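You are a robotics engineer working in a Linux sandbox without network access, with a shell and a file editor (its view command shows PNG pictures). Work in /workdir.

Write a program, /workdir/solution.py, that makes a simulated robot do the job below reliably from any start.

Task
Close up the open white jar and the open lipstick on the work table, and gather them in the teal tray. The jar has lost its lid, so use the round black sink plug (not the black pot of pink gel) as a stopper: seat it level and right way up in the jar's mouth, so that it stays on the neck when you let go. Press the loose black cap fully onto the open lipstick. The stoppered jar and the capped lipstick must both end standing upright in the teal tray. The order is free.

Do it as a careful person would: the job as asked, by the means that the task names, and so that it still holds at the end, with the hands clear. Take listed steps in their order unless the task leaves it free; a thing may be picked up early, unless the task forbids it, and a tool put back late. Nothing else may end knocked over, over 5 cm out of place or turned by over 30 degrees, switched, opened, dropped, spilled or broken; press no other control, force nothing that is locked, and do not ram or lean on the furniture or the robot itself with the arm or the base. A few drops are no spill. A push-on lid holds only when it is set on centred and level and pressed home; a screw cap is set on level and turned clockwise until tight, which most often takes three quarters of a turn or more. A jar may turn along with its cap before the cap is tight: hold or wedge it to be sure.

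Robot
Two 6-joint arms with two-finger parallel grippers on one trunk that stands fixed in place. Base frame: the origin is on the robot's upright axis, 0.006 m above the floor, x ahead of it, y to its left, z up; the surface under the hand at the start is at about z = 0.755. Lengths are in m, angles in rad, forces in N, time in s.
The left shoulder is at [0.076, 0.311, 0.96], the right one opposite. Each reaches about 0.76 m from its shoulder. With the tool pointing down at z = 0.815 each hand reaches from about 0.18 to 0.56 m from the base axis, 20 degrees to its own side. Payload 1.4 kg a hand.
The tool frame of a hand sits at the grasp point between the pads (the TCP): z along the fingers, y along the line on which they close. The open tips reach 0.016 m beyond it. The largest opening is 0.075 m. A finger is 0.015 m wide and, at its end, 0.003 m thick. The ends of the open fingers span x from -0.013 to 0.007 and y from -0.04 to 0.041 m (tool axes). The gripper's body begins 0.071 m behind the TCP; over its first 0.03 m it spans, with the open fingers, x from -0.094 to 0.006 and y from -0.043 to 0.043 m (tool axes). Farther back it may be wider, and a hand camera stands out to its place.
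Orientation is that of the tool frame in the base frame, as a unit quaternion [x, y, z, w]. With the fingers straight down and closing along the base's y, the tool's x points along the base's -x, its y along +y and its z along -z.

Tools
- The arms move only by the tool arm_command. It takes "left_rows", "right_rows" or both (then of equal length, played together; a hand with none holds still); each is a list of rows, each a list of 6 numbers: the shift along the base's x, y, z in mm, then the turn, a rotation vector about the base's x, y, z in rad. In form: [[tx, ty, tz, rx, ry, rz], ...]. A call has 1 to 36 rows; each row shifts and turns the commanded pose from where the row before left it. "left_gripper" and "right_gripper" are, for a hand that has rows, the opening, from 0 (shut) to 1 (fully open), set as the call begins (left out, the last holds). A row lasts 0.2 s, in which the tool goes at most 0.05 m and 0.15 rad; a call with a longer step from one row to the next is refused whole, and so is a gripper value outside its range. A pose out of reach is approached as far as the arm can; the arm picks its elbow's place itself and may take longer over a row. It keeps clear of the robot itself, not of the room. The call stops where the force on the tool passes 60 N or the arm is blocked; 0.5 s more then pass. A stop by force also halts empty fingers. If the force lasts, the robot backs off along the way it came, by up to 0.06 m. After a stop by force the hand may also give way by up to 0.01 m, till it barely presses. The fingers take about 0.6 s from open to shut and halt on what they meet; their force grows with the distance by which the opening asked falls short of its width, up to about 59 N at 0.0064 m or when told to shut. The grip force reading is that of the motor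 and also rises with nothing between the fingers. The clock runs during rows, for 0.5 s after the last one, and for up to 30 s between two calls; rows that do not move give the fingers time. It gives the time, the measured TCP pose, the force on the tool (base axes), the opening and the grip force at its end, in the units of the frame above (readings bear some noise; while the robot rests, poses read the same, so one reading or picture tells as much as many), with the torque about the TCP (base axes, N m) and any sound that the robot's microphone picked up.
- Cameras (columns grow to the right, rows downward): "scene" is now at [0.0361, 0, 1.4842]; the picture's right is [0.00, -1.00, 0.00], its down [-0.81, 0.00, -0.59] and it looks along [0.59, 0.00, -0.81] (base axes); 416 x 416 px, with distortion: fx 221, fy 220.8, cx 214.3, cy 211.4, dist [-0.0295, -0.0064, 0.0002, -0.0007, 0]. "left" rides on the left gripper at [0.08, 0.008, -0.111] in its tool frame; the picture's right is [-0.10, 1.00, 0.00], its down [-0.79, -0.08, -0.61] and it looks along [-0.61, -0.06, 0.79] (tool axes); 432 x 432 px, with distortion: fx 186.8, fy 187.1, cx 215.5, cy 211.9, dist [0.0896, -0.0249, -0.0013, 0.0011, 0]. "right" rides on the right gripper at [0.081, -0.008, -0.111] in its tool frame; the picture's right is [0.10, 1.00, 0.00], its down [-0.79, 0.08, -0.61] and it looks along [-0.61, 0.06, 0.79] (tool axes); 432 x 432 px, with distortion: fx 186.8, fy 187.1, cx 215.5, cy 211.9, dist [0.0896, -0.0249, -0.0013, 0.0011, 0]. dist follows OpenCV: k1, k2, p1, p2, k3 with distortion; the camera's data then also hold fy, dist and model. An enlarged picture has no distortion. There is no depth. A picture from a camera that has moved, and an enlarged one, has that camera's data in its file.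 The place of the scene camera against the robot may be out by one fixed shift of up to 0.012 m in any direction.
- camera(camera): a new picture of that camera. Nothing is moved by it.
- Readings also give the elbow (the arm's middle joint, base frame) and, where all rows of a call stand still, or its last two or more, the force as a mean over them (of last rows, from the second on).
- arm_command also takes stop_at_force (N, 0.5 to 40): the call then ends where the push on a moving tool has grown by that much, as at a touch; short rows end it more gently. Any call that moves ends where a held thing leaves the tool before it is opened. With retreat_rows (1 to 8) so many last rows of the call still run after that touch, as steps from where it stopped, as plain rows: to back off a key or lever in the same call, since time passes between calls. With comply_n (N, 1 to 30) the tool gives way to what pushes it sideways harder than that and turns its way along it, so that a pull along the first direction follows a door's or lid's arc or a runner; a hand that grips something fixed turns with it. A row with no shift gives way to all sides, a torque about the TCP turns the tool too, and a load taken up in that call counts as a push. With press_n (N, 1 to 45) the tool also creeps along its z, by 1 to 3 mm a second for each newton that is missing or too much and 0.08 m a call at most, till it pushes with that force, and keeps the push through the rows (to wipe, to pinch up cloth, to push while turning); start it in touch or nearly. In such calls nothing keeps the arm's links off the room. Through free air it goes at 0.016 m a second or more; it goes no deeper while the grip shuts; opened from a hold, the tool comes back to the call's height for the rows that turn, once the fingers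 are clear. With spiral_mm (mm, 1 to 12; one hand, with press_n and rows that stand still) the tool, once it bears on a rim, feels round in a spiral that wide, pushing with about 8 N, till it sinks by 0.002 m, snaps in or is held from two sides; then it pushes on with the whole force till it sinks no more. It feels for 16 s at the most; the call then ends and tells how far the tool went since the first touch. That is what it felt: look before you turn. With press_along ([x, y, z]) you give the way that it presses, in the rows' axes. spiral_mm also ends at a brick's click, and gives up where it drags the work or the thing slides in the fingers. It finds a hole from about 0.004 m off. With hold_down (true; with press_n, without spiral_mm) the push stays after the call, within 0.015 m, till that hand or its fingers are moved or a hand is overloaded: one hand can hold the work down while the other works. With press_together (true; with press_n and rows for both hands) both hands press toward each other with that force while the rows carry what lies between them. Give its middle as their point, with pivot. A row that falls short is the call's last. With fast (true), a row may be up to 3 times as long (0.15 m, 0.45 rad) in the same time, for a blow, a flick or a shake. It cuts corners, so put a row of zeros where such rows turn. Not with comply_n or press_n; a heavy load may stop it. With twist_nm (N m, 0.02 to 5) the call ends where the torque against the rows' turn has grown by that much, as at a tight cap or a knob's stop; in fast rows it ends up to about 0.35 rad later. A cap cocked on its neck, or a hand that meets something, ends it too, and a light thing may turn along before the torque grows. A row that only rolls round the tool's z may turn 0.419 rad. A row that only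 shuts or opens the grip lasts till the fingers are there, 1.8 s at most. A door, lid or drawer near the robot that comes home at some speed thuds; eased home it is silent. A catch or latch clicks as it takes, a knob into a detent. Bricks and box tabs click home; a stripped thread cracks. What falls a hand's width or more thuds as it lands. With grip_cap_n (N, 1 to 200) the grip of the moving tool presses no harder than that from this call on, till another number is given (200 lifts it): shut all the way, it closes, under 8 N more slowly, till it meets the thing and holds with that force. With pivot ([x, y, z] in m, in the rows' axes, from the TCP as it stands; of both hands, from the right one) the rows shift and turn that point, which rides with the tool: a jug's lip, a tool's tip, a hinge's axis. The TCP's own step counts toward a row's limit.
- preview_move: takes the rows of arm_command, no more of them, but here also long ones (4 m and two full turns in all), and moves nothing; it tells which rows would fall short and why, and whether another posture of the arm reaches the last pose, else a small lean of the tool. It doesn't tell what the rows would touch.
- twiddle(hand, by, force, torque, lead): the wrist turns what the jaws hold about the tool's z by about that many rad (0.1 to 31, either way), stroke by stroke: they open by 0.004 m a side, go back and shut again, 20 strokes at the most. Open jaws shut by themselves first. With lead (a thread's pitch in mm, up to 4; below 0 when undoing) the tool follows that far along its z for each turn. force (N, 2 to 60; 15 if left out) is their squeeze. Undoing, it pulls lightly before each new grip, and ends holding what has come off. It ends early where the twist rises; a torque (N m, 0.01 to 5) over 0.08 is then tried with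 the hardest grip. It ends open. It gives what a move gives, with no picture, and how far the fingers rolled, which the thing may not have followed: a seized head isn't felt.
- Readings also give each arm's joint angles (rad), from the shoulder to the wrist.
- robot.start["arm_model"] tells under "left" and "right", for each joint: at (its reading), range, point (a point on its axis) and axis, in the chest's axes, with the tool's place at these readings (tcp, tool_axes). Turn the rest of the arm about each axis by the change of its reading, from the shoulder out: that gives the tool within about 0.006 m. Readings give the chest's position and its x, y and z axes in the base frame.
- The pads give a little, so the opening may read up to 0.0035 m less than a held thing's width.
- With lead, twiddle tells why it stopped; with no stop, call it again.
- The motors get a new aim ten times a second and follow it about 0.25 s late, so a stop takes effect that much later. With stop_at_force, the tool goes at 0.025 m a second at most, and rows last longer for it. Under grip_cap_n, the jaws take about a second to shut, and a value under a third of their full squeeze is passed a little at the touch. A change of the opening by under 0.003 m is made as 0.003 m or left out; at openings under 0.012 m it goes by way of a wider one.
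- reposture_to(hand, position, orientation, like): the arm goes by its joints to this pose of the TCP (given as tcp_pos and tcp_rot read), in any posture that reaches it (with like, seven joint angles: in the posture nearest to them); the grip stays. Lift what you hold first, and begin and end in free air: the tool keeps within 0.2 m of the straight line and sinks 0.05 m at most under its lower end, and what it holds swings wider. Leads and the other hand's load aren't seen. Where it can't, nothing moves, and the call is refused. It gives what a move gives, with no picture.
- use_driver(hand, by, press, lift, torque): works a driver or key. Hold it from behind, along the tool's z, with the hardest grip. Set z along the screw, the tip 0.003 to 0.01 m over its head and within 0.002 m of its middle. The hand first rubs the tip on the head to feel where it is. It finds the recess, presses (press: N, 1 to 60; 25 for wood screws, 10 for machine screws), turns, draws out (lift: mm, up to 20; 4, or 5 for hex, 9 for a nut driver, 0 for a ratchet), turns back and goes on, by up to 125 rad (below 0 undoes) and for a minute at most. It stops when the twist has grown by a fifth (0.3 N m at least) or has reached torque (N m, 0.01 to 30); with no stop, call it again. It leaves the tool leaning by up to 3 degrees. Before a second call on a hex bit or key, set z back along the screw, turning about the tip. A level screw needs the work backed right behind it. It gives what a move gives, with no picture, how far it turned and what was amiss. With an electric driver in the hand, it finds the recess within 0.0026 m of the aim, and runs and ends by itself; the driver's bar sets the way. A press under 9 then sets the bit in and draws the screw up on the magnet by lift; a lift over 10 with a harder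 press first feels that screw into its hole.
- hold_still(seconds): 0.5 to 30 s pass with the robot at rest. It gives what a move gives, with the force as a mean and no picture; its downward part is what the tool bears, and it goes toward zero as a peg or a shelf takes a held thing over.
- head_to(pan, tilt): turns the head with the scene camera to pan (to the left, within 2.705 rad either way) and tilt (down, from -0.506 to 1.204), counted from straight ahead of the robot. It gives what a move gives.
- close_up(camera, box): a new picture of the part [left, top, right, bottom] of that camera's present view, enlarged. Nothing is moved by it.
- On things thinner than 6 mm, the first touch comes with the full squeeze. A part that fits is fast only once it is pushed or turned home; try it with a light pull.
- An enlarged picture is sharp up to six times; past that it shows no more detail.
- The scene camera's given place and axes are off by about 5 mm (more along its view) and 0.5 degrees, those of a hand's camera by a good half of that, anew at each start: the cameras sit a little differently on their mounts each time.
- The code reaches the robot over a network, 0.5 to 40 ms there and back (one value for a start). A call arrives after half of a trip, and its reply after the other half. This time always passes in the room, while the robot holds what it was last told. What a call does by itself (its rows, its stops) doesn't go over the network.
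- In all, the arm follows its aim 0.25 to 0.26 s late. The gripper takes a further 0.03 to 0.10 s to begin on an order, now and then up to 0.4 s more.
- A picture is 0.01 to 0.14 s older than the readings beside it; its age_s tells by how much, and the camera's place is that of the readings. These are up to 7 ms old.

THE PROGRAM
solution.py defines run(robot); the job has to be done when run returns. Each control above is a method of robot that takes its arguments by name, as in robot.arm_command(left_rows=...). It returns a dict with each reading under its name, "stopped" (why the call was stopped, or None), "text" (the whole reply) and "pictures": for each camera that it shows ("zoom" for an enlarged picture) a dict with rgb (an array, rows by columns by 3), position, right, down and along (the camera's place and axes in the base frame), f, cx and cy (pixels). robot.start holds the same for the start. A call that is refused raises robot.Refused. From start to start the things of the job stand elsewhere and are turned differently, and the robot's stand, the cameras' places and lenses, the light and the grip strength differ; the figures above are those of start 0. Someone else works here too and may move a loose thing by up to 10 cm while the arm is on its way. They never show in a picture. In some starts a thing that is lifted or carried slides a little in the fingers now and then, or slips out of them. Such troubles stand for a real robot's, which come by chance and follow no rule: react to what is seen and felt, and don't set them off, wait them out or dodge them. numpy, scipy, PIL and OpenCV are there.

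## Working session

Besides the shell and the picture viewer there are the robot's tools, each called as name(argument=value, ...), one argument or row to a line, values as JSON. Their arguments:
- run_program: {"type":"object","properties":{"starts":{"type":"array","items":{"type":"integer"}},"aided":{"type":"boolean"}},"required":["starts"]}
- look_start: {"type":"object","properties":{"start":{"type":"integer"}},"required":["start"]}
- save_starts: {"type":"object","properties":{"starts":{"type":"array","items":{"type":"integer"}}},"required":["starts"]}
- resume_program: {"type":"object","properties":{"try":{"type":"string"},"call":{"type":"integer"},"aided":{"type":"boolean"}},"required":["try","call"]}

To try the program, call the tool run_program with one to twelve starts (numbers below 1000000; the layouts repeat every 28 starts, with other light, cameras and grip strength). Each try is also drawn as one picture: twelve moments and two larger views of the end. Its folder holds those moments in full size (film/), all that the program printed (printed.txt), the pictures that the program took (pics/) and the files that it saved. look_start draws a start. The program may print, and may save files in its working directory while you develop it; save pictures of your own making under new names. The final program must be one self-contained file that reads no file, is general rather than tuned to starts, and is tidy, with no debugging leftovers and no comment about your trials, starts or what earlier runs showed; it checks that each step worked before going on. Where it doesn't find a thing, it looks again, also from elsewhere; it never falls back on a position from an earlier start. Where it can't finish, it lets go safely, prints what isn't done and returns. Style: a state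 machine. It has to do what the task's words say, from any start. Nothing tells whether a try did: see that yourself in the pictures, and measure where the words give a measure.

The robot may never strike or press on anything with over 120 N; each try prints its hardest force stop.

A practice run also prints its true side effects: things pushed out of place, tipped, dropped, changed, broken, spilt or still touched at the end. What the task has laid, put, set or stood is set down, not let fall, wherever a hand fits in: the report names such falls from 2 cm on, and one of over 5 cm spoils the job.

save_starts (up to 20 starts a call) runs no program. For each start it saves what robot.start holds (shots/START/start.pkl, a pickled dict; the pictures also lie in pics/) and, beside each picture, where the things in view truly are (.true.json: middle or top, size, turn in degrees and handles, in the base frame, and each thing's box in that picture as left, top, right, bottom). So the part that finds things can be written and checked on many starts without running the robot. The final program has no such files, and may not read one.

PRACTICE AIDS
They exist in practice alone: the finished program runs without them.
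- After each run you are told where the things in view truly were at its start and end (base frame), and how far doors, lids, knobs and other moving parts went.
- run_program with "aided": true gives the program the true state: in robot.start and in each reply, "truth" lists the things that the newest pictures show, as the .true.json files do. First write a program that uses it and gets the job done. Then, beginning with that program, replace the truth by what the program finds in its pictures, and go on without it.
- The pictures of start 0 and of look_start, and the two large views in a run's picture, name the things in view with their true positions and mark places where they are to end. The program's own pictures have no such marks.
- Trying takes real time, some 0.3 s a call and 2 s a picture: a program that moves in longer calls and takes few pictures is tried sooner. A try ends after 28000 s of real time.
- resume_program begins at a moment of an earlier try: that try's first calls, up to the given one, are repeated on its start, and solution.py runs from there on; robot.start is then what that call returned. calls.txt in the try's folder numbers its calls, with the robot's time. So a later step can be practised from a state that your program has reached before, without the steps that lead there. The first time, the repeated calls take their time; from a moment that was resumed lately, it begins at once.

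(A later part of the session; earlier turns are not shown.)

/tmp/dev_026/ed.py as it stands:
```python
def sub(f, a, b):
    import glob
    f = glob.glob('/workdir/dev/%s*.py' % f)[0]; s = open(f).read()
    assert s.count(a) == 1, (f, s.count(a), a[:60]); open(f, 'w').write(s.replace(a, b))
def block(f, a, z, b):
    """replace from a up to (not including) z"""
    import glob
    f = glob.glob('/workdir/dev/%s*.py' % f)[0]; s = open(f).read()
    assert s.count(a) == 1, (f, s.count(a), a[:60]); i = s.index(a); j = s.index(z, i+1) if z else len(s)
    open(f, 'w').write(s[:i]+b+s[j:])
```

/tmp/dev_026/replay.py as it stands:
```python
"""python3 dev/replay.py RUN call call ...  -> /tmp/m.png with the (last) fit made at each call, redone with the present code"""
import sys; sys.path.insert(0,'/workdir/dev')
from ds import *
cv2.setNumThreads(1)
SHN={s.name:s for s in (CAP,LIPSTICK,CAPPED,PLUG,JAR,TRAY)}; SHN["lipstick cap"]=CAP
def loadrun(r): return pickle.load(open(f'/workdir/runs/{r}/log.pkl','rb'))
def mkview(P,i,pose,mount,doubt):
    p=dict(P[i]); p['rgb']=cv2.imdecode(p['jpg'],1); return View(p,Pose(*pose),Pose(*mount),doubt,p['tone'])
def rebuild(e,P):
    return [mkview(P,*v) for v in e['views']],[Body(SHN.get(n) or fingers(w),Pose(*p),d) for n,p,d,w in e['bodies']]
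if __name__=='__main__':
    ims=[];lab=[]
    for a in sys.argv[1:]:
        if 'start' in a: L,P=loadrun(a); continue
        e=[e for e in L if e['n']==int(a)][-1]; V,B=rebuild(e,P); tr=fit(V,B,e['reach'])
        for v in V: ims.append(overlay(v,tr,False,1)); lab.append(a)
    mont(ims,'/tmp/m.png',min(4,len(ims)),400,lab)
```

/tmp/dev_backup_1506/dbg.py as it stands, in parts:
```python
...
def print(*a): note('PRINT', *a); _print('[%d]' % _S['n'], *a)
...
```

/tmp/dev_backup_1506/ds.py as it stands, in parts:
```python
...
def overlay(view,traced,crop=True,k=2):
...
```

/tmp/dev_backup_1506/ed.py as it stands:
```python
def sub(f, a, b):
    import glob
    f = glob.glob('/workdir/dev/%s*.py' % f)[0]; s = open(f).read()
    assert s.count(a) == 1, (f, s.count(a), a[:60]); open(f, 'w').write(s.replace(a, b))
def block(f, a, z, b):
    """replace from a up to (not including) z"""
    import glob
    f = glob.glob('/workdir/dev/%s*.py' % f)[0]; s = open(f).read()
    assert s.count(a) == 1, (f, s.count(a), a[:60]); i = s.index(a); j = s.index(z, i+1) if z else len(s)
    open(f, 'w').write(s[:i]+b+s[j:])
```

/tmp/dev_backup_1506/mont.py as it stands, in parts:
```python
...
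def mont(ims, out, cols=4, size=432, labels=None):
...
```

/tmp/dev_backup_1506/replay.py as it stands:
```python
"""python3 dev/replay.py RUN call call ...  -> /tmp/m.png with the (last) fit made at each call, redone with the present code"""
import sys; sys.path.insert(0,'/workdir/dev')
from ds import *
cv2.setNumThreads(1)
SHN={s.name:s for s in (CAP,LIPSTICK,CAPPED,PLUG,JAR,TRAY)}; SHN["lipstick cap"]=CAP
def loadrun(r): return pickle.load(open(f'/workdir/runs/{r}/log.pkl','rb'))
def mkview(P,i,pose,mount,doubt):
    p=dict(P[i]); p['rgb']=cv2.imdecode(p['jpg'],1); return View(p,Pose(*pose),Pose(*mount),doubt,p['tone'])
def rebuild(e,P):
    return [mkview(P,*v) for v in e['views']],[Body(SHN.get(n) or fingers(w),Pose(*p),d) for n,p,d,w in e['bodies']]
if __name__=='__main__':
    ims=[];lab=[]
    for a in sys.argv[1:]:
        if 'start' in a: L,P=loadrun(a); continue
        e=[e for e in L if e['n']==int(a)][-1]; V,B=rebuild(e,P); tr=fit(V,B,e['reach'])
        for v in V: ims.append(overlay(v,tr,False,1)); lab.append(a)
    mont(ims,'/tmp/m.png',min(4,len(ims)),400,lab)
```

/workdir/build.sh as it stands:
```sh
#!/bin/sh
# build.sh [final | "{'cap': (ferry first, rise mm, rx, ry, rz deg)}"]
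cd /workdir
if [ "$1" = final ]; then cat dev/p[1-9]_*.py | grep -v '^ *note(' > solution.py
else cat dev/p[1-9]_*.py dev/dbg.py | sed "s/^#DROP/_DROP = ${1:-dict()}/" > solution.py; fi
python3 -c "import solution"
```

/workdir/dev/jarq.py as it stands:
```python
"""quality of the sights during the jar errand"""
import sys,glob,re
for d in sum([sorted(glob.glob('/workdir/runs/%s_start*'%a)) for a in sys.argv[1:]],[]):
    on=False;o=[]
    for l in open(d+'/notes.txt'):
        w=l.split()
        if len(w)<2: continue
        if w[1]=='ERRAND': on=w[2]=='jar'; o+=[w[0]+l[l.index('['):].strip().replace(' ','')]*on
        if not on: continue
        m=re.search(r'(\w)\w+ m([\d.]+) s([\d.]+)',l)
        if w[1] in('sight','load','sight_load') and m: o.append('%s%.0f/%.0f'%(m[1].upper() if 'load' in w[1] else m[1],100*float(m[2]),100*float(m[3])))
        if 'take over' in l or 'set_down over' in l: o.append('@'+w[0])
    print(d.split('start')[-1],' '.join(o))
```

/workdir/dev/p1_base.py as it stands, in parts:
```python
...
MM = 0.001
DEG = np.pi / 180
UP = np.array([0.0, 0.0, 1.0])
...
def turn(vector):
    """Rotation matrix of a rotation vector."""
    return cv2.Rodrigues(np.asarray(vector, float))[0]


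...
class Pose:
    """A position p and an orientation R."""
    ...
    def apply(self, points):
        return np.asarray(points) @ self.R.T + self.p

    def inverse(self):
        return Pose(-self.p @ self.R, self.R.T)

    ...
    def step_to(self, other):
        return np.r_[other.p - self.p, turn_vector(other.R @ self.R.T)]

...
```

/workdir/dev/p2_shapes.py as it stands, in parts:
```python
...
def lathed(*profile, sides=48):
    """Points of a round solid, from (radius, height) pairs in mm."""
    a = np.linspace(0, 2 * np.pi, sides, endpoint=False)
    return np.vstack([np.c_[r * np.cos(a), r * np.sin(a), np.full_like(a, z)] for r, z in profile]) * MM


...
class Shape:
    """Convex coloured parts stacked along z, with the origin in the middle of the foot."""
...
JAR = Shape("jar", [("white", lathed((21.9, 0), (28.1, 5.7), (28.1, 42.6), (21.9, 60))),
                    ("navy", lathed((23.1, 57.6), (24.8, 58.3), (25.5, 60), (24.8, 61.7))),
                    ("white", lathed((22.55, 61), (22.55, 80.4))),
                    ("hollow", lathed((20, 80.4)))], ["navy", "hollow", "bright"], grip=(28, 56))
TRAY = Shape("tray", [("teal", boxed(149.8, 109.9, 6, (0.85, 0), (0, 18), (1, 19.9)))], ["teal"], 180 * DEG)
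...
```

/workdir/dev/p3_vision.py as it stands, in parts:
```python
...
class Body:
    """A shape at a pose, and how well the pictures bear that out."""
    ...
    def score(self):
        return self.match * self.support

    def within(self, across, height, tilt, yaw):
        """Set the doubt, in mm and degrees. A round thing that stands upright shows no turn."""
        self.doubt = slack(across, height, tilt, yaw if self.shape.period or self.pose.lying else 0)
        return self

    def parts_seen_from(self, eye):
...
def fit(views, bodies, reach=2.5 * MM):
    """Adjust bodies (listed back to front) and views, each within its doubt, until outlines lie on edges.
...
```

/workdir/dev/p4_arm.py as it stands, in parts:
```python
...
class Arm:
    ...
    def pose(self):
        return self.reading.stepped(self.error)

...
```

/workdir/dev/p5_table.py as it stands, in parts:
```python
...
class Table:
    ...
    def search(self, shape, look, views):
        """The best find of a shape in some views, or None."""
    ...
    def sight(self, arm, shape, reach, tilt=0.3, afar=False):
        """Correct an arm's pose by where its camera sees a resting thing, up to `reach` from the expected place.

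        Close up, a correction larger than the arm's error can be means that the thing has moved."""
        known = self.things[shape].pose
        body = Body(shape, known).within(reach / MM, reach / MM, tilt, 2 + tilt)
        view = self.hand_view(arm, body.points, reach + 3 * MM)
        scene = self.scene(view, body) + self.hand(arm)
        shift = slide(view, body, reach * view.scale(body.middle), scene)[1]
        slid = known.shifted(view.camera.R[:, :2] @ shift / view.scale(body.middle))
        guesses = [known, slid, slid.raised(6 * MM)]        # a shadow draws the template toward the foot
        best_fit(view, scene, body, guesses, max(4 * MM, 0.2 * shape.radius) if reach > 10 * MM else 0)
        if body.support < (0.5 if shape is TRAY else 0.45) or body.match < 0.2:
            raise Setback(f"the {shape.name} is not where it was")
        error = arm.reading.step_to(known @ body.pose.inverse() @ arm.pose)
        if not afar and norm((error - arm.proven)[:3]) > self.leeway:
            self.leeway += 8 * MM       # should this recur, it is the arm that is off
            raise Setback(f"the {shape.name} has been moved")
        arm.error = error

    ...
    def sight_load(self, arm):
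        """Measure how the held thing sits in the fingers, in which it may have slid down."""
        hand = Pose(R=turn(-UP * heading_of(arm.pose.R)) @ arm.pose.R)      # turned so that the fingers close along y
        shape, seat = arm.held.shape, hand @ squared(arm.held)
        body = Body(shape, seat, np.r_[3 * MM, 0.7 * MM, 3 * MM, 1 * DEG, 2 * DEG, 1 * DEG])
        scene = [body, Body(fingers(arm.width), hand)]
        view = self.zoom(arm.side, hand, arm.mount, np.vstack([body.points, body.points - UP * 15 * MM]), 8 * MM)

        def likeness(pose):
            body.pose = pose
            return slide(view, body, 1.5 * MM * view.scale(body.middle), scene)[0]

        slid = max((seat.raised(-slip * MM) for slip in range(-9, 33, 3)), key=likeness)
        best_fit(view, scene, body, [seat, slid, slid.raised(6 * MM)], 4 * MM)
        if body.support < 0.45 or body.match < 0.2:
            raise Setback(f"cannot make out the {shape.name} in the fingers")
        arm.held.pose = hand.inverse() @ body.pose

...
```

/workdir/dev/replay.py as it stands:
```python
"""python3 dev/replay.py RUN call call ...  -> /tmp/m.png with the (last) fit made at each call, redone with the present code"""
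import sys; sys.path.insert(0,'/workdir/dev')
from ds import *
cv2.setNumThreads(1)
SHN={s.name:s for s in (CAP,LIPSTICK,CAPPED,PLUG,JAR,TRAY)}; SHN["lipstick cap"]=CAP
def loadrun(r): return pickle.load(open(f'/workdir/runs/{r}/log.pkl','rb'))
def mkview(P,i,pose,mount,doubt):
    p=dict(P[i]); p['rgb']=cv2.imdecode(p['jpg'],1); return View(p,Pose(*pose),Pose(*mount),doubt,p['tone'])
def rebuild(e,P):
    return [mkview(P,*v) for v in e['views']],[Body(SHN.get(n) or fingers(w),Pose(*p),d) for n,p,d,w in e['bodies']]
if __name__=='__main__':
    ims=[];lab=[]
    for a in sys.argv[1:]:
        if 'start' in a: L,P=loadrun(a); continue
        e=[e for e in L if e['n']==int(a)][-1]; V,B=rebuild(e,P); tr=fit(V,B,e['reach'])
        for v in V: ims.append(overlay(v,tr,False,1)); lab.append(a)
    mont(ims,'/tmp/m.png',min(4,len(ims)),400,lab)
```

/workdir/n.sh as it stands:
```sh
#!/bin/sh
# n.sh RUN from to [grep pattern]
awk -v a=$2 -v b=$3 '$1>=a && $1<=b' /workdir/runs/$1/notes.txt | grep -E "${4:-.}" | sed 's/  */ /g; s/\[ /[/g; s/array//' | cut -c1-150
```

```bash
cd /workdir && export OMP_NUM_THREADS=1 && python3 - <<'E'
import sys; sys.path.insert(0,'dev')
from ed import *
block('p2','JAR = Shape(','                    ("hollow"','''JAR = Shape("jar", [("white", lathed((22.5, 0), (26.7, 2.6), (28.1, 5.7), (28.1, 43.2), (21.9, 60))),
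                    ("navy", lathed((25.3, 58.6), (25.3, 60.6))),
                    ("white", lathed((22.55, 60.6), (22.55, 80.4))),
''')
E
cat > dev/jarload.py <<'E'
import sys; sys.path.insert(0,'/workdir/dev')
from replay import *
import ds
old=Body.parts_seen_from
def new(self,eye):
    p=old(self,eye)
    if self.shape is JAR and len(p)==3 and self.pose.inverse().apply(eye)[2]>JAR.height: p.append(("gloss",lathed((RR,80.4))))
    return p
for name,RR in (('none',0),('inner',20),('outer',22.55)):
    Body.parts_seen_from=new if RR else old; print(name)
    for r,calls in [('042_start1009',[200,203,222]),('042_start1015',[203,206,224]),('042_start1017',[327,330,350]),('042_start1020',[485,488,505])]:
        L,P=loadrun(r); o=[]
        for c in calls:
            e=[e for e in L if e['n']==c][0]; V,B=rebuild(e,P); p0=B[0].pose; res=[]
            for d in (-3,0,3):
                B[0].pose=Pose(p0.p+UP*0.03,turn([0,d*DEG,0]))@Pose(-p0.p-UP*0.03)@p0
                for k in (4,2.5,2.5): fit(V,B,k*MM)
                res.append(p0.step_to(B[0].pose)[4]/DEG)
            o.append('%s s%.2f m%.2f'%(np.round(res,1),B[0].support,B[0].match))
        print('  ',' | '.join(o))
E
python3 dev/jarload.py
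```

```text
none
   [0.3 0.3 0.3] s0.97 m0.76 | [-0.8 -0.8 -0.8] s0.98 m0.85 | [-0.7 -0.7 -0.7] s0.98 m0.78
   [0.7 0.7 0.7] s0.95 m0.74 | [-4. -1. -4.] s0.97 m0.71 | [-3.5 -3.5 -3.5] s0.96 m0.72
   [0.9 0.9 0.9] s0.92 m0.71 | [0.2 1.6 1.6] s0.96 m0.74 | [1.5 0.4 1.6] s0.94 m0.75
   [-2. -2. -2.] s0.81 m0.68 | [-0.9 -0.9 -0.9] s0.82 m0.65 | [-0.7 -0.7 -0.6] s0.78 m0.59
inner
   [0.2 0.2 0.2] s0.95 m0.76 | [-1. -1. -1.] s0.99 m0.85 | [-0.8 -0.8 -0.8] s0.99 m0.78
   [0.3 0.3 0.3] s0.95 m0.74 | [-4.3 -4.3 -4.4] s0.97 m0.71 | [-2.1 -3.4 -3.4] s0.82 m0.73
   [0.9 0.9 0.9] s0.92 m0.71 | [0.2 1.6 1.6] s0.96 m0.74 | [1.5 0.4 1.6] s0.94 m0.75
   [-2. -2. -2.] s0.81 m0.68 | [-0.9 -0.9 -0.9] s0.82 m0.65 | [-0.7 -0.7 -0.6] s0.78 m0.59
outer
   [1.1 1.1 1.1] s0.90 m0.77 | [-0.1 -0.1 -0.1] s0.90 m0.87 | [0.2 0.2 0.2] s0.87 m0.80
   [-0.8  1.3  1.3] s0.93 m0.76 | [-3.5 -3.5 -3.5] s0.96 m0.72 | [-3.1 -3.1 -3.1] s0.97 m0.70
   [0.9 0.9 0.9] s0.92 m0.71 | [0.2 1.6 1.6] s0.96 m0.74 | [1.5 0.4 1.6] s0.94 m0.75
   [-2. -2. -2.] s0.81 m0.68 | [-0.9 -0.9 -0.9] s0.82 m0.65 | [-0.7 -0.7 -0.6] s0.78 m0.59
```

```bash
cd /workdir && export OMP_NUM_THREADS=1 && cat > /tmp/t.py <<'E'
import sys; sys.path.insert(0,'/workdir/dev')
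from replay import *
L,P=loadrun('042_start1017'); ims=[]
for c in (331,335):
    es=[e for e in L if e['n']==c]
    if not es: print([e['n'] for e in L if 330<e['n']<350]); continue
    print([(round(o[1],2),round(o[2],2)) for e in es for o,b in zip(e['out'],e['bodies']) if b[2] is not None])
    e=es[1]; V,B=rebuild(e,P); tr=fit(V,B,e['reach']); ims.append(overlay(V[0],tr,True,2))
    b=[b for b in B if b.shape is TRAY][0]; p0=b.pose; b.within(10,10,5,5)
    for k in (8,4,2.5): tr=fit(V,B,k*MM)
    print(b.support,p0.step_to(b.pose)*np.repeat([1000,57.3],3)); ims.append(overlay(V[0],tr,True,2))
mont(ims,'/tmp/m.png',2,700)
E
python3 /tmp/t.py; ./n.sh 042_start1017 298 352 'sight|load|rest|true'
```

```text
[(0.89, 0.55), (0.88, 0.5), (0.89, 0.54), (0.88, 0.5), (0.89, 0.53), (0.88, 0.5)]
0.504950495049505 [-0.   -0.    0.01 -0.01  0.   -0.  ]
[331, 331, 331, 331, 331, 331, 334, 334, 334, 336, 336, 336, 338, 338, 338, 340, 340, 340]
303 sight right jar m0.74 s0.97 err [-0.7 7. -5.7 -2.6 -1.2 0. ] d [0.7 1.5 -6.9 -2.6 -1.2 0. ]
307 sight right jar m0.71 s0.93 err [-1.3 8.3 -6.9 -2.8 -1.1 0. ] d [-0.6 1.2 -1.2 -0.2 0.1 0. ]
310 sight right jar m0.85 s0.90 err [-1.4 9.2 -5.7 -2.9 -1.4 -0. ] d [-0.1 1. 1.2 -0. -0.3 -0. ]
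312 sight right jar m0.71 s0.73 err [-1.1 8.9 -5.1 -3.1 -0.7 0. ] d [0.3 -0.3 0.6 -0.2 0.7 0. ]
314 sight right jar m0.67 s0.71 err [-1.7 8.9 -5.3 -3.2 -0.7 0. ] d [-0.6 0. -0.2 -0.1 0.1 0. ]
315 true jar 528 17 804 y-158 t0
317 true jar 530 18 804 y-158 t0
319 true jar 529 18 804 y-158 t0
321 true jar 528 17 804 y-158 t0
324 true jar 527 16 804 y-158 t0
325 true jar 528 16 806 y-158 t0
326 true jar 527 16 818 y-158 t0
327 true jar 527 16 819 y-158 t0
327 load jar m0.68 s0.58 w 54.00 d [2.1 -1.6 -2.3 1.2 -0.6 -0.7] tilt 1.53
328 true jar 527 16 846 y-159 t0
329 true jar 420 0 851 y-146 t1
330 load jar m0.71 s0.58 w 54.00 d [0.2 0. -0.2 0. 0. -0. ] tilt 0.54
331 sight right tray m0.88 s0.50 err [-4.7 7.8 -4.9 -3.1 -2.8 -0.2] d [-3. -1.1 0.5 0.1 -2.1 -0.2]
332 true jar 418 4 852 y-145 t2
333 true jar 415 3 845 y-145 t3
334 sight right tray m0.89 s0.53 err [-4.9 9.3 -4.1 -3.2 -2.8 -0.4] d [-0.2 1.5 0.8 -0.1 -0. -0.2]
335 true jar 417 5 833 y-145 t3
336 sight right tray m0.86 s0.53 err [-5.5 9.7 -3.9 -3.1 -2.7 -0.2] d [-0.5 0.4 0.2 0.1 0.1 0.2]
337 true jar 420 6 826 y-145 t3
338 sight right tray m0.85 s0.56 err [-5.4 9.6 -4.1 -2.9 -2.6 -0.1] d [0.1 -0.1 -0.3 0.2 0.1 0.1]
339 true jar 417 4 817 y-145 t3
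340 sight right tray m0.88 s0.71 err [-6.5 8.1 -3.7 -2.6 -2.6 1.3] d [-1.1 -1.6 0.4 0.3 0. 1.5]
341 true jar 418 4 812 y-145 t3
342 true jar 419 4 811 y-145 t3
343 true jar 418 4 809 y-145 t3
344 true jar 418 4 809 y-144 t3
346 true jar 419 4 809 y-144 t3
350 load jar m0.71 s0.67 w 54.00 d [0.2 1.7 -0.1 -1.3 -0.2 0.6] tilt 2.13
350 rest [0.3 -1.1 -4. ] 2.13
351 true jar 417 5 808 y-144 t0
```

View /tmp/m.png

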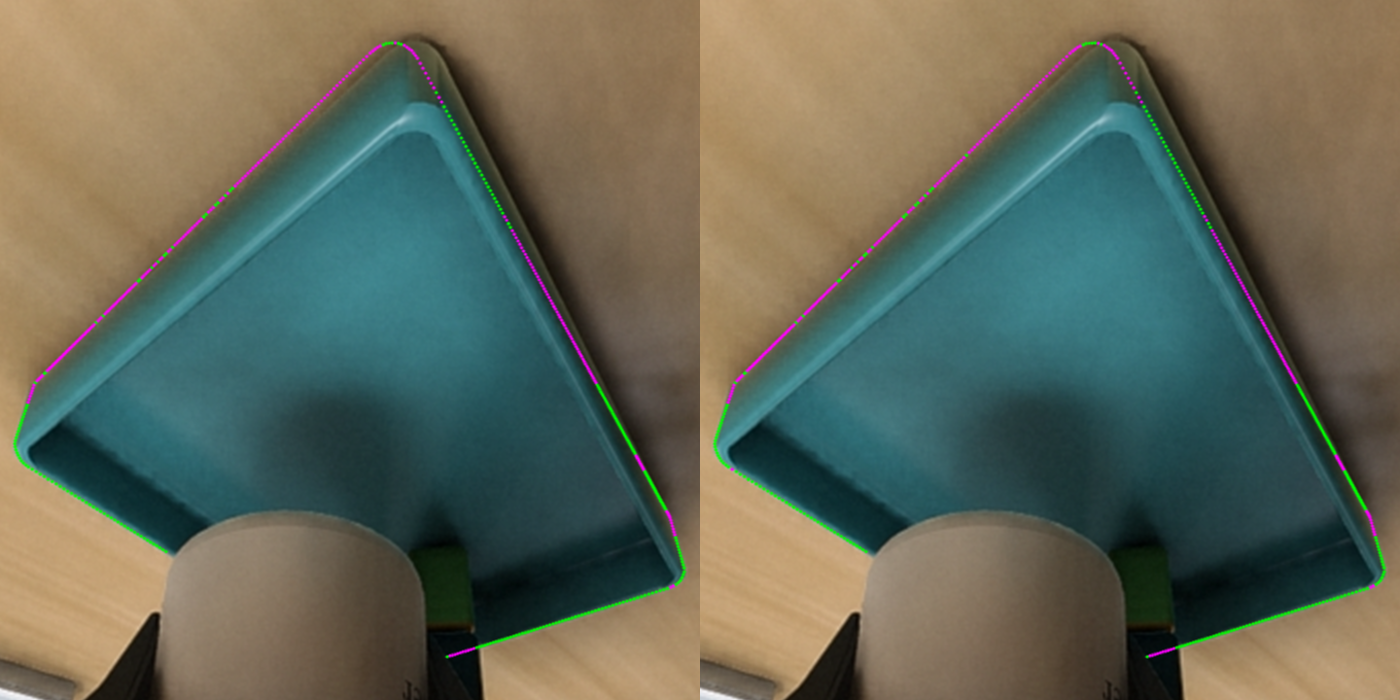

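```bash
cd /workdir && cat > /tmp/t.py <<'E'
import glob,re,collections,numpy as np
D=collections.defaultdict(list)
for f in sorted(glob.glob('/workdir/runs/0[34]*/notes.txt')):
    for l in open(f):
        w=l.split()
        if len(w)>2 and w[1] in('sight','load','sight_load'):
            m=re.search(r'(\w+)(?: l)? m(-?[\d.]+) s([\d.]+)',l)
            if m: D[w[1][-4:],m[1],'FAILED' in l].append((float(m[2]),float(m[3]),f.split('/')[3],w[0]))
for k,v in sorted(D.items()):
    v.sort(key=lambda x:(x[1]-(.55-.2*x[0]))*(-1 if k[2] else 1)); print(k,len(v),v[:4])
E
python3 /tmp/t.py
```

```text
('ight', 'cap', False) 407 [(0.88, 0.65, '037_start32', '29'), (0.61, 0.71, '032_start2', '352'), (0.61, 0.72, '032_start2', '355'), (0.84, 0.68, '036_start32', '43')]
('ight', 'cap', True) 1 [(0.28, 0.43, '032_start2', '712')]
('ight', 'capped', False) 88 [(0.64, 0.5, '036_start47', '500'), (0.67, 0.51, '036_start47', '505'), (0.29, 0.62, '035_start4', '172'), (0.25, 0.73, '035_start12', '246')]
('ight', 'capped', True) 5 [(0.0, 0.1, '035_start4', '580'), (0.0, 0.09, '035_start4', '413'), (0.0, 0.09, '035_start4', '689'), (0.01, 0.07, '035_start4', '797')]
('ight', 'jar', False) 726 [(0.53, 0.56, '035_start12', '531'), (0.44, 0.63, '035_start1', '929'), (0.34, 0.68, '035_start1', '931'), (0.53, 0.67, '042_start1020', '471')]
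('ight', 'jar', True) 7 [(0.7, 0.99, '042_start1020', '443'), (0.08, 0.3, '041_start1013', '173'), (0.01, 0.3, '031_start5', '369'), (0.0, 0.23, '041_start1018', '247')]
('ight', 'open', False) 121 [(0.34, 0.76, '036_start32', '344'), (0.32, 0.78, '036_start32', '348'), (0.35, 0.79, '036_start32', '340'), (0.36, 0.81, '036_start32', '336')]
('ight', 'open', True) 2 [(0.87, 0.85, '031_start5', '197'), (0.1, 0.94, '036_start32', '316')]
('ight', 'plug', False) 174 [(0.86, 0.76, '035_start12', '671'), (0.89, 0.82, '035_start12', '681'), (0.82, 0.86, '034_start27', '681'), (0.83, 0.86, '037_start83', '258')]
('ight', 'plug', True) 2 [(0.23, 0.14, '037_start53', '415'), (0.0, 0.06, '036_start29', '381')]
('ight', 'tray', False) 901 [(0.88, 0.5, '042_start1017', '331'), (0.86, 0.53, '042_start1017', '336'), (0.89, 0.53, '042_start1017', '334'), (0.85, 0.56, '042_start1017', '338')]
('ight', 'tray', True) 3 [(0.88, 0.9, '035_start1', '962'), (0.88, 0.53, '041_start1017', '377'), (0.62, 0.54, '041_start1013', '276')]
('load', 'cap', False) 240 [(0.77, 0.64, '042_start1020', '55'), (0.75, 0.66, '041_start1020', '49'), (0.79, 0.66, '041_start1015', '46'), (0.81, 0.67, '037_start35', '42')]
('load', 'capped', False) 122 [(0.83, 0.53, '042_start1020', '429'), (0.84, 0.54, '042_start1020', '407'), (0.78, 0.65, '042_start1020', '410'), (0.85, 0.68, '037_start61', '138')]
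('load', 'capped', True) 1 [(0.15, 0.87, '035_start12', '255')]
('load', 'jar', False) 139 [(0.41, 0.56, '035_start1', '558'), (0.5, 0.57, '042_start1020', '505'), (0.52, 0.57, '035_start12', '540'), (0.57, 0.57, '035_start12', '549')]
('load', 'jar', True) 2 [(0.01, 0.3, '035_start1', '569'), (0.05, 0.24, '035_start1', '611')]
('load', 'open', False) 6 [(0.57, 0.75, '036_start32', '521'), (0.59, 0.81, '036_start32', '531'), (0.32, 0.89, '036_start32', '386'), (0.6, 0.92, '036_start32', '400')]
('load', 'plug', False) 114 [(0.46, 0.89, '037_start61', '253'), (0.58, 0.87, '036_start47', '800'), (0.49, 0.9, '034_start5', '626'), (0.48, 0.91, '037_start53', '453')]
```

```bash
cd /workdir && python3 - <<'E'
import sys; sys.path.insert(0,'dev')
from ed import *
sub('p3','''        return self.match * self.support
''','''        return self.match * self.support

    @property
    def evident(self):
        """Whether a thing that was expected here is borne out; the poorer the colours, the more edges it takes."""
        return self.support > np.interp(self.match, [0.1, 0.2, 1.0], [0.85, 0.51, 0.35])
''')
sub('p5','if body.support < (0.5 if shape is TRAY else 0.45) or body.match < 0.2:','if not body.evident:')
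sub('p5','if body.support < 0.45 or body.match < 0.2:','if not body.evident:')
E
./build.sh; ./n.sh 042_start1020 0 460 'PRINT|ERRAND|HEARD|over'; cat dev/sum.py
```

```text
 22 == survey over 5.20
 22 ERRAND cap to open lipstick left [(-41, 29, 28), (-21, 29, 83)]
 46 == approach over 34.30
 48 == take over 38.20
 55 == lift over 42.90
 61 == carry over 48.50
373 == thread_cap over 162.80
389 HEARD snap STOP None 0.02 0.07
399 ERRAND capped lipstick to tray left [(-21, 35, 69), (-53, 33, 76)]
399 == press_cap over 198.50
407 == lift over 204.10
412 == carry over 212.60
429 == set_down over 222.30
432 == let_go over 226.30
438 == survey over 232.20
438 ERRAND jar to tray right [(30, 15, 59), (9, 15, 16)]
443 PRINT approach: the jar has been moved
443 == recover over 241.20
446 == let_go over 245.00
456 == survey over 248.90
456 ERRAND jar to tray left [(-45, 43, 16), (-66, 43, 20)]
"""sum.py PREFIX: one line per run: slides, hops, calls for threading, snap force, weakest sights"""
import sys,glob,re,numpy as np
for d in sorted(glob.glob('/workdir/runs/%s_start*'%sys.argv[1]),key=lambda d:int(d.split('start')[-1])):
    T=open(d+'/notes.txt').read().split('\n'); o=[]; hop=0; prev=None; lo=[]; tl=0
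    for l in T:
        w=l.split()
        if len(w)<2: continue
        if w[1]=='load':
            v=np.array(re.search(r' d \[(.*?)\]',l).group(1).split(),float)
            if np.linalg.norm(v[:3])>3 or np.linalg.norm(v[3:])>5: o.append('%s:%s d%.0f/%.0f°'%(w[0],w[2],np.linalg.norm(v[:3]),np.linalg.norm(v[3:])))
        if w[1] in('load','sight','pair','confirm'):
            for m in re.finditer(r'(\w+) m([\d.]+) s([\d.]+)',l): lo.append((float(m[2])*float(m[3]),'%s:%s %s %s/%s'%(w[0],w[1][:4],m[1],m[2],m[3])))
        if w[1]=='helper': lo.append((float(w[2])*.8,'%s:helper %s'%(w[0],w[2])))
        if w[1]=='hop': hop+=1
        if w[1]=='force': o.append('hops%d F%s'%(hop,w[2])); hop=0
        if 'thread_cap over' in l: o.append('thr@'+w[0])
        if w[1]=='ERRAND': o.append(w[-7][0].upper()+'(%s,%s)'%(w[-4].strip('),'),w[-1].strip(')]')))
        if w[1]=='true': tl=max([tl]+[int(x) for x in re.findall(r' t(\d+)',l)])
    print(d.split('start')[-1],' '.join(o),'hops%d tilt%d |'%(hop,tl),'; '.join(x[1] for x in sorted(lo)[:2]))
```

run_program(
  starts=[1010,1013,1027,1011,1003,1005],
  aided=true,
)

```text
start 1010: the program ran to its end; ended at 215 s after 283 calls; force stops 0; side effects: none; picture: runs/043_start1010/film.png
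truly, at the start (base frame, m): lipstick middle [0.36, 0.157, 0.784], turned -19.0 degrees; nail remover jar middle [0.485, -0.045, 0.791], turned -9.0 degrees; teal sorting tray top [0.35, 0.028, 0.754], turned 6.0 degrees; plug middle [0.38, -0.12, 0.764], turned -36.0 degrees; lipstick cap middle [0.416, 0.192, 0.773], turned 97.0 degrees; sorting tray middle [0.35, 0.028, 0.761], turned 6.0 degrees; settled polish bottle middle [0.603, -0.097, 0.788], turned -83.0 degrees; settled polish bottle middle [0.596, -0.048, 0.788], turned -83.0 degrees; settled polish bottle middle [0.609, -0.147, 0.788], turned -83.0 degrees; used tip bar middle [0.561, 0.16, 0.76], turned 103.0 degrees; bare tip bar middle [0.547, 0.274, 0.76], turned 97.0 degrees; badge blank middle [0.626, -0.205, 0.755], turned -83.0 degrees; filled resin mould middle [0.595, 0.043, 0.758], turned 105.0 degrees; used tip bar middle [0.606, 0.165, 0.76], turned 106.0 degrees; bare tip bar middle [0.592, 0.279, 0.76], turned 100.0 degrees; badge blank middle [0.635, -0.28, 0.755], turned -83.0 degrees
truly, at the end (base frame, m): lipstick middle [0.311, 0.022, 0.788], turned -57.0 degrees; nail remover jar middle [0.377, 0.033, 0.795], turned 8.0 degrees; teal sorting tray top [0.351, 0.027, 0.754], turned 6.0 degrees; plug middle [0.377, 0.033, 0.848], turned -15.0 degrees; painted tip bar middle [0.533, 0.388, 0.76], turned 91.0 degrees; painted tip bar middle [0.577, 0.393, 0.76], turned 94.0 degrees
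truly, parts that move: remover tin lid turns from 0 (shut) to 105 (open) degrees: -0 at the start, -0 to -0 on the way, -0 at the end; electric nail file switch slides from 0 (shut) to 12 (open) mm: 0 at the start, 0 to 0 on the way, 0 at the end
[283] done
cpu 19 {'lip': (311, 22, 788, -57, 0), 'jar': (377, 33, 795, 8, 0), 'plug': (377, 33, 848, -15, 0), 'tray': (351, 27, 761, 6, 0), 'cap': (311, 22, 807, 36, 0)}

start 1013: the program ran to its end; ended at 244 s after 358 calls; force stops 0; side effects: none; picture: runs/043_start1013/film.png
truly, at the start (base frame, m): lipstick middle [0.486, 0.23, 0.8], turned -11.0 degrees; nail remover jar middle [0.459, -0.088, 0.807], turned -173.0 degrees; teal sorting tray top [0.337, -0.005, 0.771], turned 62.0 degrees; plug middle [0.379, -0.26, 0.781], turned -22.0 degrees; sorting tray middle [0.337, -0.005, 0.777], turned 62.0 degrees; settled polish bottle middle [0.568, -0.111, 0.804], turned -95.0 degrees; settled polish bottle middle [0.563, -0.16, 0.804], turned -95.0 degrees; lipstick cap middle [0.442, 0.162, 0.789], turned 85.0 degrees; settled polish bottle middle [0.559, -0.21, 0.804], turned -95.0 degrees; filled resin mould middle [0.586, -0.022, 0.774], turned 93.0 degrees; badge blank middle [0.563, -0.271, 0.771], turned -95.0 degrees; used tip bar middle [0.577, 0.099, 0.776], turned 91.0 degrees; painted tip bar middle [0.598, 0.328, 0.776], turned 79.0 degrees; badge blank middle [0.556, -0.346, 0.771], turned -95.0 degrees
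truly, at the end (base frame, m): lipstick middle [0.354, 0.032, 0.804], turned -46.0 degrees; nail remover jar middle [0.326, -0.027, 0.811], turned -112.0 degrees; teal sorting tray top [0.337, -0.005, 0.771], turned 62.0 degrees; plug middle [0.326, -0.027, 0.865], turned 40.0 degrees; silver ring middle [0.54, -0.52, 0.771], turned 85.0 degrees; badge blank middle [0.55, -0.42, 0.771], turned -95.0 degrees; silver bangle middle [0.534, -0.595, 0.773], turned 85.0 degrees; badge blank middle [0.556, -0.346, 0.771], turned -95.0 degrees; steel cuff middle [0.527, -0.669, 0.777], turned 85.0 degrees
truly, parts that move: electric nail file switch slides from 0 (shut) to 12 (open) mm: 0 at the start, 0 to 0 on the way, 0 at the end; remover tin lid turns from 0 (shut) to 105 (open) degrees: -0 at the start, -0 to -0 on the way, -0 at the end
[226] approach: the jar is not where it was
[358] done
cpu 27 {'lip': (354, 32, 804, -46, 0), 'jar': (326, -27, 811, -112, 0), 'plug': (326, -27, 865, 40, 0), 'tray': (337, -5, 777, 62, 0), 'cap': (354, 32, 824, 46, 0)}

start 1027: the program ran to its end; ended at 444 s after 840 calls; force stops 0; side effects: none; picture: runs/043_start1027/film.png
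truly, at the start (base frame, m): lipstick middle [0.449, 0.192, 0.784], turned -68.0 degrees; nail remover jar middle [0.482, -0.065, 0.791], turned 4.0 degrees; teal sorting tray top [0.335, 0.06, 0.754], turned -95.0 degrees; plug middle [0.314, -0.181, 0.764], turned -164.0 degrees; lipstick cap middle [0.394, 0.195, 0.773], turned 96.0 degrees; sorting tray middle [0.335, 0.06, 0.761], turned -95.0 degrees; bare tip bar middle [0.526, 0.275, 0.76], turned 96.0 degrees; used tip bar middle [0.538, 0.16, 0.76], turned 102.0 degrees; bare tip bar middle [0.571, 0.279, 0.76], turned 99.0 degrees; used tip bar middle [0.583, 0.165, 0.76], turned 105.0 degrees; painted tip bar middle [0.514, 0.389, 0.76], turned 90.0 degrees; settled polish bottle middle [0.576, -0.097, 0.788], turned -84.0 degrees; settled polish bottle middle [0.581, -0.147, 0.788], turned -84.0 degrees; settled polish bottle middle [0.57, -0.047, 0.788], turned -84.0 degrees; filled resin mould middle [0.571, 0.043, 0.758], turned 104.0 degrees; painted tip bar middle [0.558, 0.394, 0.76], turned 93.0 degrees
truly, at the end (base frame, m): lipstick middle [0.337, 0.103, 0.788], turned -36.0 degrees; nail remover jar middle [0.331, 0.036, 0.795], turned 31.0 degrees; teal sorting tray top [0.335, 0.06, 0.754], turned -95.0 degrees; plug middle [0.331, 0.036, 0.848], turned -139.0 degrees; painted tip bar middle [0.514, 0.389, 0.76], turned 90.0 degrees; painted tip bar middle [0.558, 0.394, 0.76], turned 93.0 degrees; lipstick cap middle [0.337, 0.103, 0.807], turned 55.0 degrees; bare tip bar middle [0.526, 0.275, 0.76], turned 96.0 degrees
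truly, parts that move: remover tin lid turns from 0 (shut) to 105 (open) degrees: -0 at the start, -0 to -0 on the way, -0 at the end; electric nail file switch slides from 0 (shut) to 12 (open) mm: 0 at the start, 0 to 0 on the way, 0 at the end
[536] thread_cap: the cap does not go down into its place
[840] done
cpu 43 {'lip': (337, 103, 788, -36, 0), 'jar': (331, 36, 795, 31, 0), 'plug': (331, 36, 848, -139, 0), 'tray': (335, 60, 761, -95, 0), 'cap': (337, 103, 807, 55, 0)}

start 1011: the program ran to its end; ended at 284 s after 374 calls; force stops 0; side effects: none; picture: runs/043_start1011/film.png
truly, at the start (base frame, m): lipstick middle [0.507, 0.194, 0.799], turned 12.0 degrees; nail remover jar middle [0.524, -0.029, 0.806], turned 176.0 degrees; teal sorting tray top [0.383, 0.081, 0.769], turned -61.0 degrees; plug middle [0.486, -0.111, 0.779], turned 3.0 degrees; sorting tray middle [0.383, 0.081, 0.776], turned -61.0 degrees; lipstick cap middle [0.438, 0.23, 0.788], turned 96.0 degrees; painted tip bar middle [0.558, 0.425, 0.775], turned 90.0 degrees; settled polish bottle middle [0.622, -0.061, 0.803], turned -84.0 degrees; settled polish bottle middle [0.616, -0.011, 0.803], turned -84.0 degrees; painted tip bar middle [0.602, 0.43, 0.775], turned 93.0 degrees; settled polish bottle middle [0.627, -0.111, 0.803], turned -84.0 degrees; bare tip bar middle [0.57, 0.31, 0.775], turned 96.0 degrees
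truly, at the end (base frame, m): lipstick middle [0.362, 0.12, 0.803], turned -31.0 degrees; nail remover jar middle [0.396, 0.062, 0.81], turned -139.0 degrees; teal sorting tray top [0.383, 0.081, 0.769], turned -61.0 degrees; plug middle [0.396, 0.062, 0.863], turned 17.0 degrees; painted tip bar middle [0.558, 0.425, 0.775], turned 90.0 degrees; lipstick cap middle [0.362, 0.12, 0.822], turned 59.0 degrees; painted tip bar middle [0.602, 0.43, 0.775], turned 93.0 degrees; bare tip bar middle [0.57, 0.31, 0.775], turned 96.0 degrees
truly, parts that move: electric nail file switch slides from 0 (shut) to 12 (open) mm: 0 at the start, 0 to 0 on the way, 0 at the end; remover tin lid turns from 0 (shut) to 105 (open) degrees: -0 at the start, -0 to -0 on the way, -0 at the end
[57] thread_cap: no clear side view of the cap
[374] done
cpu 26 {'lip': (362, 120, 803, -31, 0), 'jar': (396, 62, 810, -139, 0), 'plug': (396, 62, 863, 17, 0), 'tray': (383, 81, 776, -61, 0), 'cap': (362, 120, 822, 59, 0)}

start 1003: the program ran to its end; ended at 236 s after 348 calls; force stops 0; side effects: none; picture: runs/043_start1003/film.png
truly, at the start (base frame, m): lipstick middle [0.4, 0.121, 0.785], turned -83.0 degrees; nail remover jar middle [0.399, -0.148, 0.792], turned -7.0 degrees; teal sorting tray top [0.366, -0.021, 0.755], turned -8.0 degrees; plug middle [0.339, -0.24, 0.765], turned -87.0 degrees; sorting tray middle [0.366, -0.021, 0.762], turned -8.0 degrees; settled polish bottle middle [0.594, -0.124, 0.789], turned -91.0 degrees; settled polish bottle middle [0.593, -0.174, 0.789], turned -91.0 degrees; settled polish bottle middle [0.593, -0.224, 0.789], turned -91.0 degrees; painted tip bar middle [0.59, 0.316, 0.761], turned 83.0 degrees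; lipstick cap middle [0.447, 0.138, 0.774], turned 89.0 degrees; filled resin mould middle [0.605, -0.034, 0.759], turned 97.0 degrees; painted tip bar middle [0.635, 0.315, 0.761], turned 86.0 degrees; bare tip bar middle [0.588, 0.201, 0.761], turned 89.0 degrees; used tip bar middle [0.587, 0.086, 0.761], turned 95.0 degrees
truly, at the end (base frame, m): lipstick middle [0.323, -0.015, 0.789], turned -143.0 degrees; nail remover jar middle [0.393, -0.023, 0.796], turned -33.0 degrees; teal sorting tray top [0.366, -0.021, 0.755], turned -8.0 degrees; plug middle [0.392, -0.023, 0.849], turned -35.0 degrees; badge blank middle [0.6, -0.434, 0.756], turned -91.0 degrees
truly, parts that move: electric nail file switch slides from 0 (shut) to 12 (open) mm: 0 at the start, 0 to 0 on the way, 0 at the end; remover tin lid turns from 0 (shut) to 105 (open) degrees: -0 at the start, -0 to -0 on the way, -0 at the end
[234] approach: the jar is not where it was
[348] done
cpu 27 {'lip': (323, -15, 789, -143, 0), 'jar': (393, -23, 796, -33, 0), 'plug': (392, -23, 849, -35, 0), 'tray': (366, -21, 762, -8, 0), 'cap': (323, -15, 808, 36, 0)}

start 1005: the program ran to its end; ended at 247 s after 370 calls; force stops 0; side effects: none; picture: runs/043_start1005/film.png
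truly, at the start (base frame, m): lipstick middle [0.44, 0.139, 0.787], turned 2.0 degrees; nail remover jar middle [0.506, -0.12, 0.794], turned 112.0 degrees; teal sorting tray top [0.367, -0.05, 0.758], turned -92.0 degrees; plug middle [0.445, -0.227, 0.768], turned 95.0 degrees; sorting tray middle [0.367, -0.05, 0.764], turned -92.0 degrees; lipstick cap middle [0.485, 0.105, 0.776], turned 84.0 degrees; settled polish bottle middle [0.608, -0.168, 0.791], turned -96.0 degrees; settled polish bottle middle [0.603, -0.218, 0.791], turned -96.0 degrees; used tip bar middle [0.619, 0.041, 0.763], turned 90.0 degrees; bare tip bar middle [0.63, 0.156, 0.763], turned 84.0 degrees; settled polish bottle middle [0.598, -0.268, 0.791], turned -96.0 degrees; filled resin mould middle [0.627, -0.08, 0.761], turned 92.0 degrees; used tip bar middle [0.664, 0.037, 0.763], turned 93.0 degrees; painted tip bar middle [0.642, 0.27, 0.763], turned 78.0 degrees; bare tip bar middle [0.675, 0.151, 0.763], turned 87.0 degrees; badge blank middle [0.602, -0.329, 0.758], turned -96.0 degrees
truly, at the end (base frame, m): lipstick middle [0.369, -0.01, 0.791], turned -47.0 degrees; nail remover jar middle [0.369, -0.073, 0.798], turned 145.0 degrees; teal sorting tray top [0.368, -0.05, 0.758], turned -92.0 degrees; plug middle [0.368, -0.074, 0.852], turned 124.0 degrees; badge blank middle [0.587, -0.478, 0.758], turned -96.0 degrees; silver ring middle [0.576, -0.577, 0.758], turned 84.0 degrees; badge blank middle [0.594, -0.403, 0.758], turned -96.0 degrees
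truly, parts that move: electric nail file switch slides from 0 (shut) to 12 (open) mm: 0 at the start, 0 to 0 on the way, 0 at the end; remover tin lid turns from 0 (shut) to 105 (open) degrees: -0 at the start, -0 to -0 on the way, -0 at the end
[370] done
cpu 23 {'lip': (369, -10, 791, -47, 0), 'jar': (369, -73, 798, 145, 0), 'plug': (368, -74, 852, 124, 0), 'tray': (368, -50, 764, -92, 0), 'cap': (369, -10, 811, 44, 0)}
```

```bash
cd /workdir && python3 dev/sum.py 043; python3 dev/jarq.py 043; ./n.sh 043_start1027 20 150 'ERRAND|post|load|lower|hop|true' | cut -c1-110 | head -120
```

```text
1003 L(23,71) thr@173 hops1 F9 L(70,64) R(31,22) R(28,22) R(61,39) hops0 tilt2 | 234:sigh jar 0.00/0.17; 241:conf jar 0.00/0.09
1005 L(18,94) thr@204 hops2 F15 L(94,99) R(53,23) R(61,38) hops0 tilt4 | 350:sigh jar 0.56/0.88; 338:load plug 0.58/0.92
1010 L(26,56) thr@107 hops0 F24 L(54,100) R(30,19) R(61,44) hops0 tilt5 | 227:conf capped 0.54/0.91; 280:conf capped 0.55/0.92
1011 L(37,80) L(45,63) thr@179 hops0 F12 L(71,93) R(32,21) R(61,33) hops1 tilt2 | 52:load cap 0.36/1.00; 54:pair cap 0.36/1.00
1013 L(29,97) thr@166 hops1 F6 L(95,79) R(52,28) R(58,29) R(61,56) hops0 tilt3 | 226:sigh jar 0.00/0.14; 234:conf jar 0.00/0.07
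1027 L(35,76) L(37,66) thr@657 hops7 F27 L(68,99) R(55,28) R(61,49) hops0 tilt6 | 805:load plug 0.45/0.96; 816:sigh jar 0.61/0.89
1003 229[(30,15,31),(37,15,22)] j0/17 247[(60,15,28),(37,15,22)] j83/96 j80/92 j71/94 j85/95 j86/97 @261 J88/100 J87/97 t85/93 t87/96 t82/96 t83/94 J87/97 @286
1005 260[(15,22,53),(43,22,23)] j74/99 j67/98 j83/96 j76/94 j73/97 @278 J80/98 J82/98 t87/88 t87/90 t85/90 t83/87 J84/99 @308
1010 172[(30,15,30),(52,15,19)] j75/99 j77/99 j71/92 j86/97 j85/96 @190 J86/99 J88/98 t92/94 t88/98 t87/97 t88/96 t88/96 J85/98 @221
1011 236[(15,36,32),(60,36,21)] j79/98 j82/93 j76/86 j75/89 j76/94 j72/92 @257 J74/94 J73/90 t72/89 t75/88 t74/91 t79/89 t80/87 J75/92 @284
1013 217[(30,22,52),(46,22,28)] j73/96 j0/14 241[(0,22,58),(61,22,29)] j74/97 j66/97 j77/96 j72/94 j74/94 j72/95 @265 J78/96 J84/100 t83/79 t89/89 t88/88 t87/87 t85/94 J78/99 @293
1027 726[(30,22,55),(55,22,28)] j79/98 j73/98 j81/95 j76/95 j76/94 @741 J79/97 J80/99 t87/74 t90/69 t89/69 t88/92 t86/91 J77/94 @770
 24 ERRAND cap to open lipstick left [(6, 22, 35), (22, 22, 76)]
 24 post [478.8 26.3 910. ] 100
 40 true cap 394 195 773 y97 t0
 43 true cap 393 196 773 y97 t0
 44 true cap 395 195 776 y97 t0
 45 true cap 395 195 789 y97 t1
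 46 load cap m0.96 s1.00 w 19.30 d [0.3 -0. -1.3 0.1 -2.5 -0.1] tilt 3.20
 47 true cap 395 195 858 y97 t1
 48 true cap 451 187 869 y112 t2
 49 load cap m0.72 s1.00 w 19.30 d [-0.2 0. -0.1 0. -0.9 -0.4] tilt 1.86
 51 true cap 455 193 864 y112 t1
 52 true cap 451 194 858 y111 t2
 57 load cap m0.79 s1.00 w 19.30 d [0. 0. 0. -0.2 0.2 0. ] tilt 0.50
 60 true cap 445 195 847 y111 t2
 63 true cap 450 191 850 y111 t1
 66 true cap 449 191 850 y111 t1
 67 lower [-2.5 0.1 -29.8] off 2.02 lag 0.00 tilt 0.94 0.00
 68 true cap 449 190 847 y111 t1
 70 lower [-2.1 1.1 -27.9] off 1.66 lag 1.89 tilt 1.16 0.00
 71 true cap 448 190 844 y111 t1
 73 lower [-1.1 0.9 -24.8] off 0.97 lag 2.69 tilt 1.19 0.00
 74 true cap 449 190 843 y111 t2
 76 lower [-2.5 1.3 -24. ] off 2.37 lag 5.76 tilt 1.52 0.12
 77 true cap 448 190 840 y111 t2
 79 lower [-0.8 0.9 -20.4] off 1.42 lag 5.96 tilt 1.51 0.05
 80 true cap 450 190 839 y111 t2
 82 lower [-3.8 1.8 -19.8] off 4.83 lag 9.25 tilt 2.09 0.13
 83 true cap 446 191 835 y111 t2
 85 lower [0.5 0.6 -16.4] off 3.41 lag 5.79 tilt 1.48 0.01
 86 true cap 448 190 836 y111 t2
 88 lower [-1.4 1.1 -16.6] off 1.13 lag 8.75 tilt 1.83 0.13
 89 true cap 449 190 833 y111 t2
 91 lower [-1.8 1.2 -13.8] off 1.50 lag 9.83 tilt 1.98 0.05
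 92 true cap 448 190 830 y111 t2
 94 lower [-1.1 1.1 -10.8] off 1.22 lag 10.59 tilt 1.84 0.09
 95 true cap 448 191 827 y111 t2
 97 lower [-1.7 0.9 -7.8] off 0.82 lag 11.41 tilt 1.95 0.02
 98 true cap 449 191 824 y111 t2
100 lower [-2.1 0.6 -4.7] off 1.05 lag 10.99 tilt 1.93 0.12
101 true cap 447 192 819 y111 t2
103 lower [0.5 -0.2 0.1] off 0.96 lag 0.00 tilt 1.25 0.11
104 true cap 446 192 819 y111 t2
106 lower [0.5 -0.4 0.5] off 1.09 lag 1.62 tilt 1.11 0.10
107 true cap 447 192 819 y111 t2
109 lower [-0. -0.2 0.5] off 0.38 lag 3.68 tilt 1.24 0.07
110 true lip 450 192 784 y-68 t0
112 lower [-0.1 -0.3 0.6] off 0.45 lag 5.54 tilt 1.32 0.09
113 true lip 451 192 784 y-68 t2 | cap 449 192 819 y111 t2
115 lower [-0.2 -0.3 0.9] off 0.59 lag 7.20 tilt 1.39 1.92
116 true lip 452 192 784 y-68 t2 | cap 450 192 819 y111 t2
118 lower [-0.3 -0.3 0.9] off 0.60 lag 9.21 tilt 1.54 2.14
118 hop
120 true cap 451 192 819 y111 t2
121 true lip 452 192 784 y-68 t0 | cap 450 192 819 y111 t2
125 true lip 451 192 784 y-68 t0 | cap 448 193 819 y111 t2
126 true cap 451 192 825 y111 t3
128 lower [-2.2 -0.7 -6. ] off 2.28 lag 0.00 tilt 2.35 0.23
131 lower [-2.1 -0.9 -6. ] off 2.46 lag 0.00 tilt 2.33 0.19
134 lower [-2. -0.8 -6. ] off 2.40 lag 0.02 tilt 2.33 0.21
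135 true cap 450 192 826 y111 t3
137 lower [-2. -0.8 -6.1] off 2.27 lag 0.17 tilt 2.46 0.29
138 true cap 450 191 826 y111 t3
140 lower [-1. 0.5 -6.5] off 0.77 lag 0.58 tilt 2.33 0.23
143 lower [-0.9 0.4 -6.3] off 0.95 lag 2.68 tilt 2.33 0.19
144 true cap 451 190 826 y111 t3
146 lower [-2.3 1. -6.4] off 1.70 lag 4.97 tilt 2.82 0.23
149 lower [-2.5 1.2 -6.5] off 2.06 lag 6.56 tilt 2.63 0.21
```

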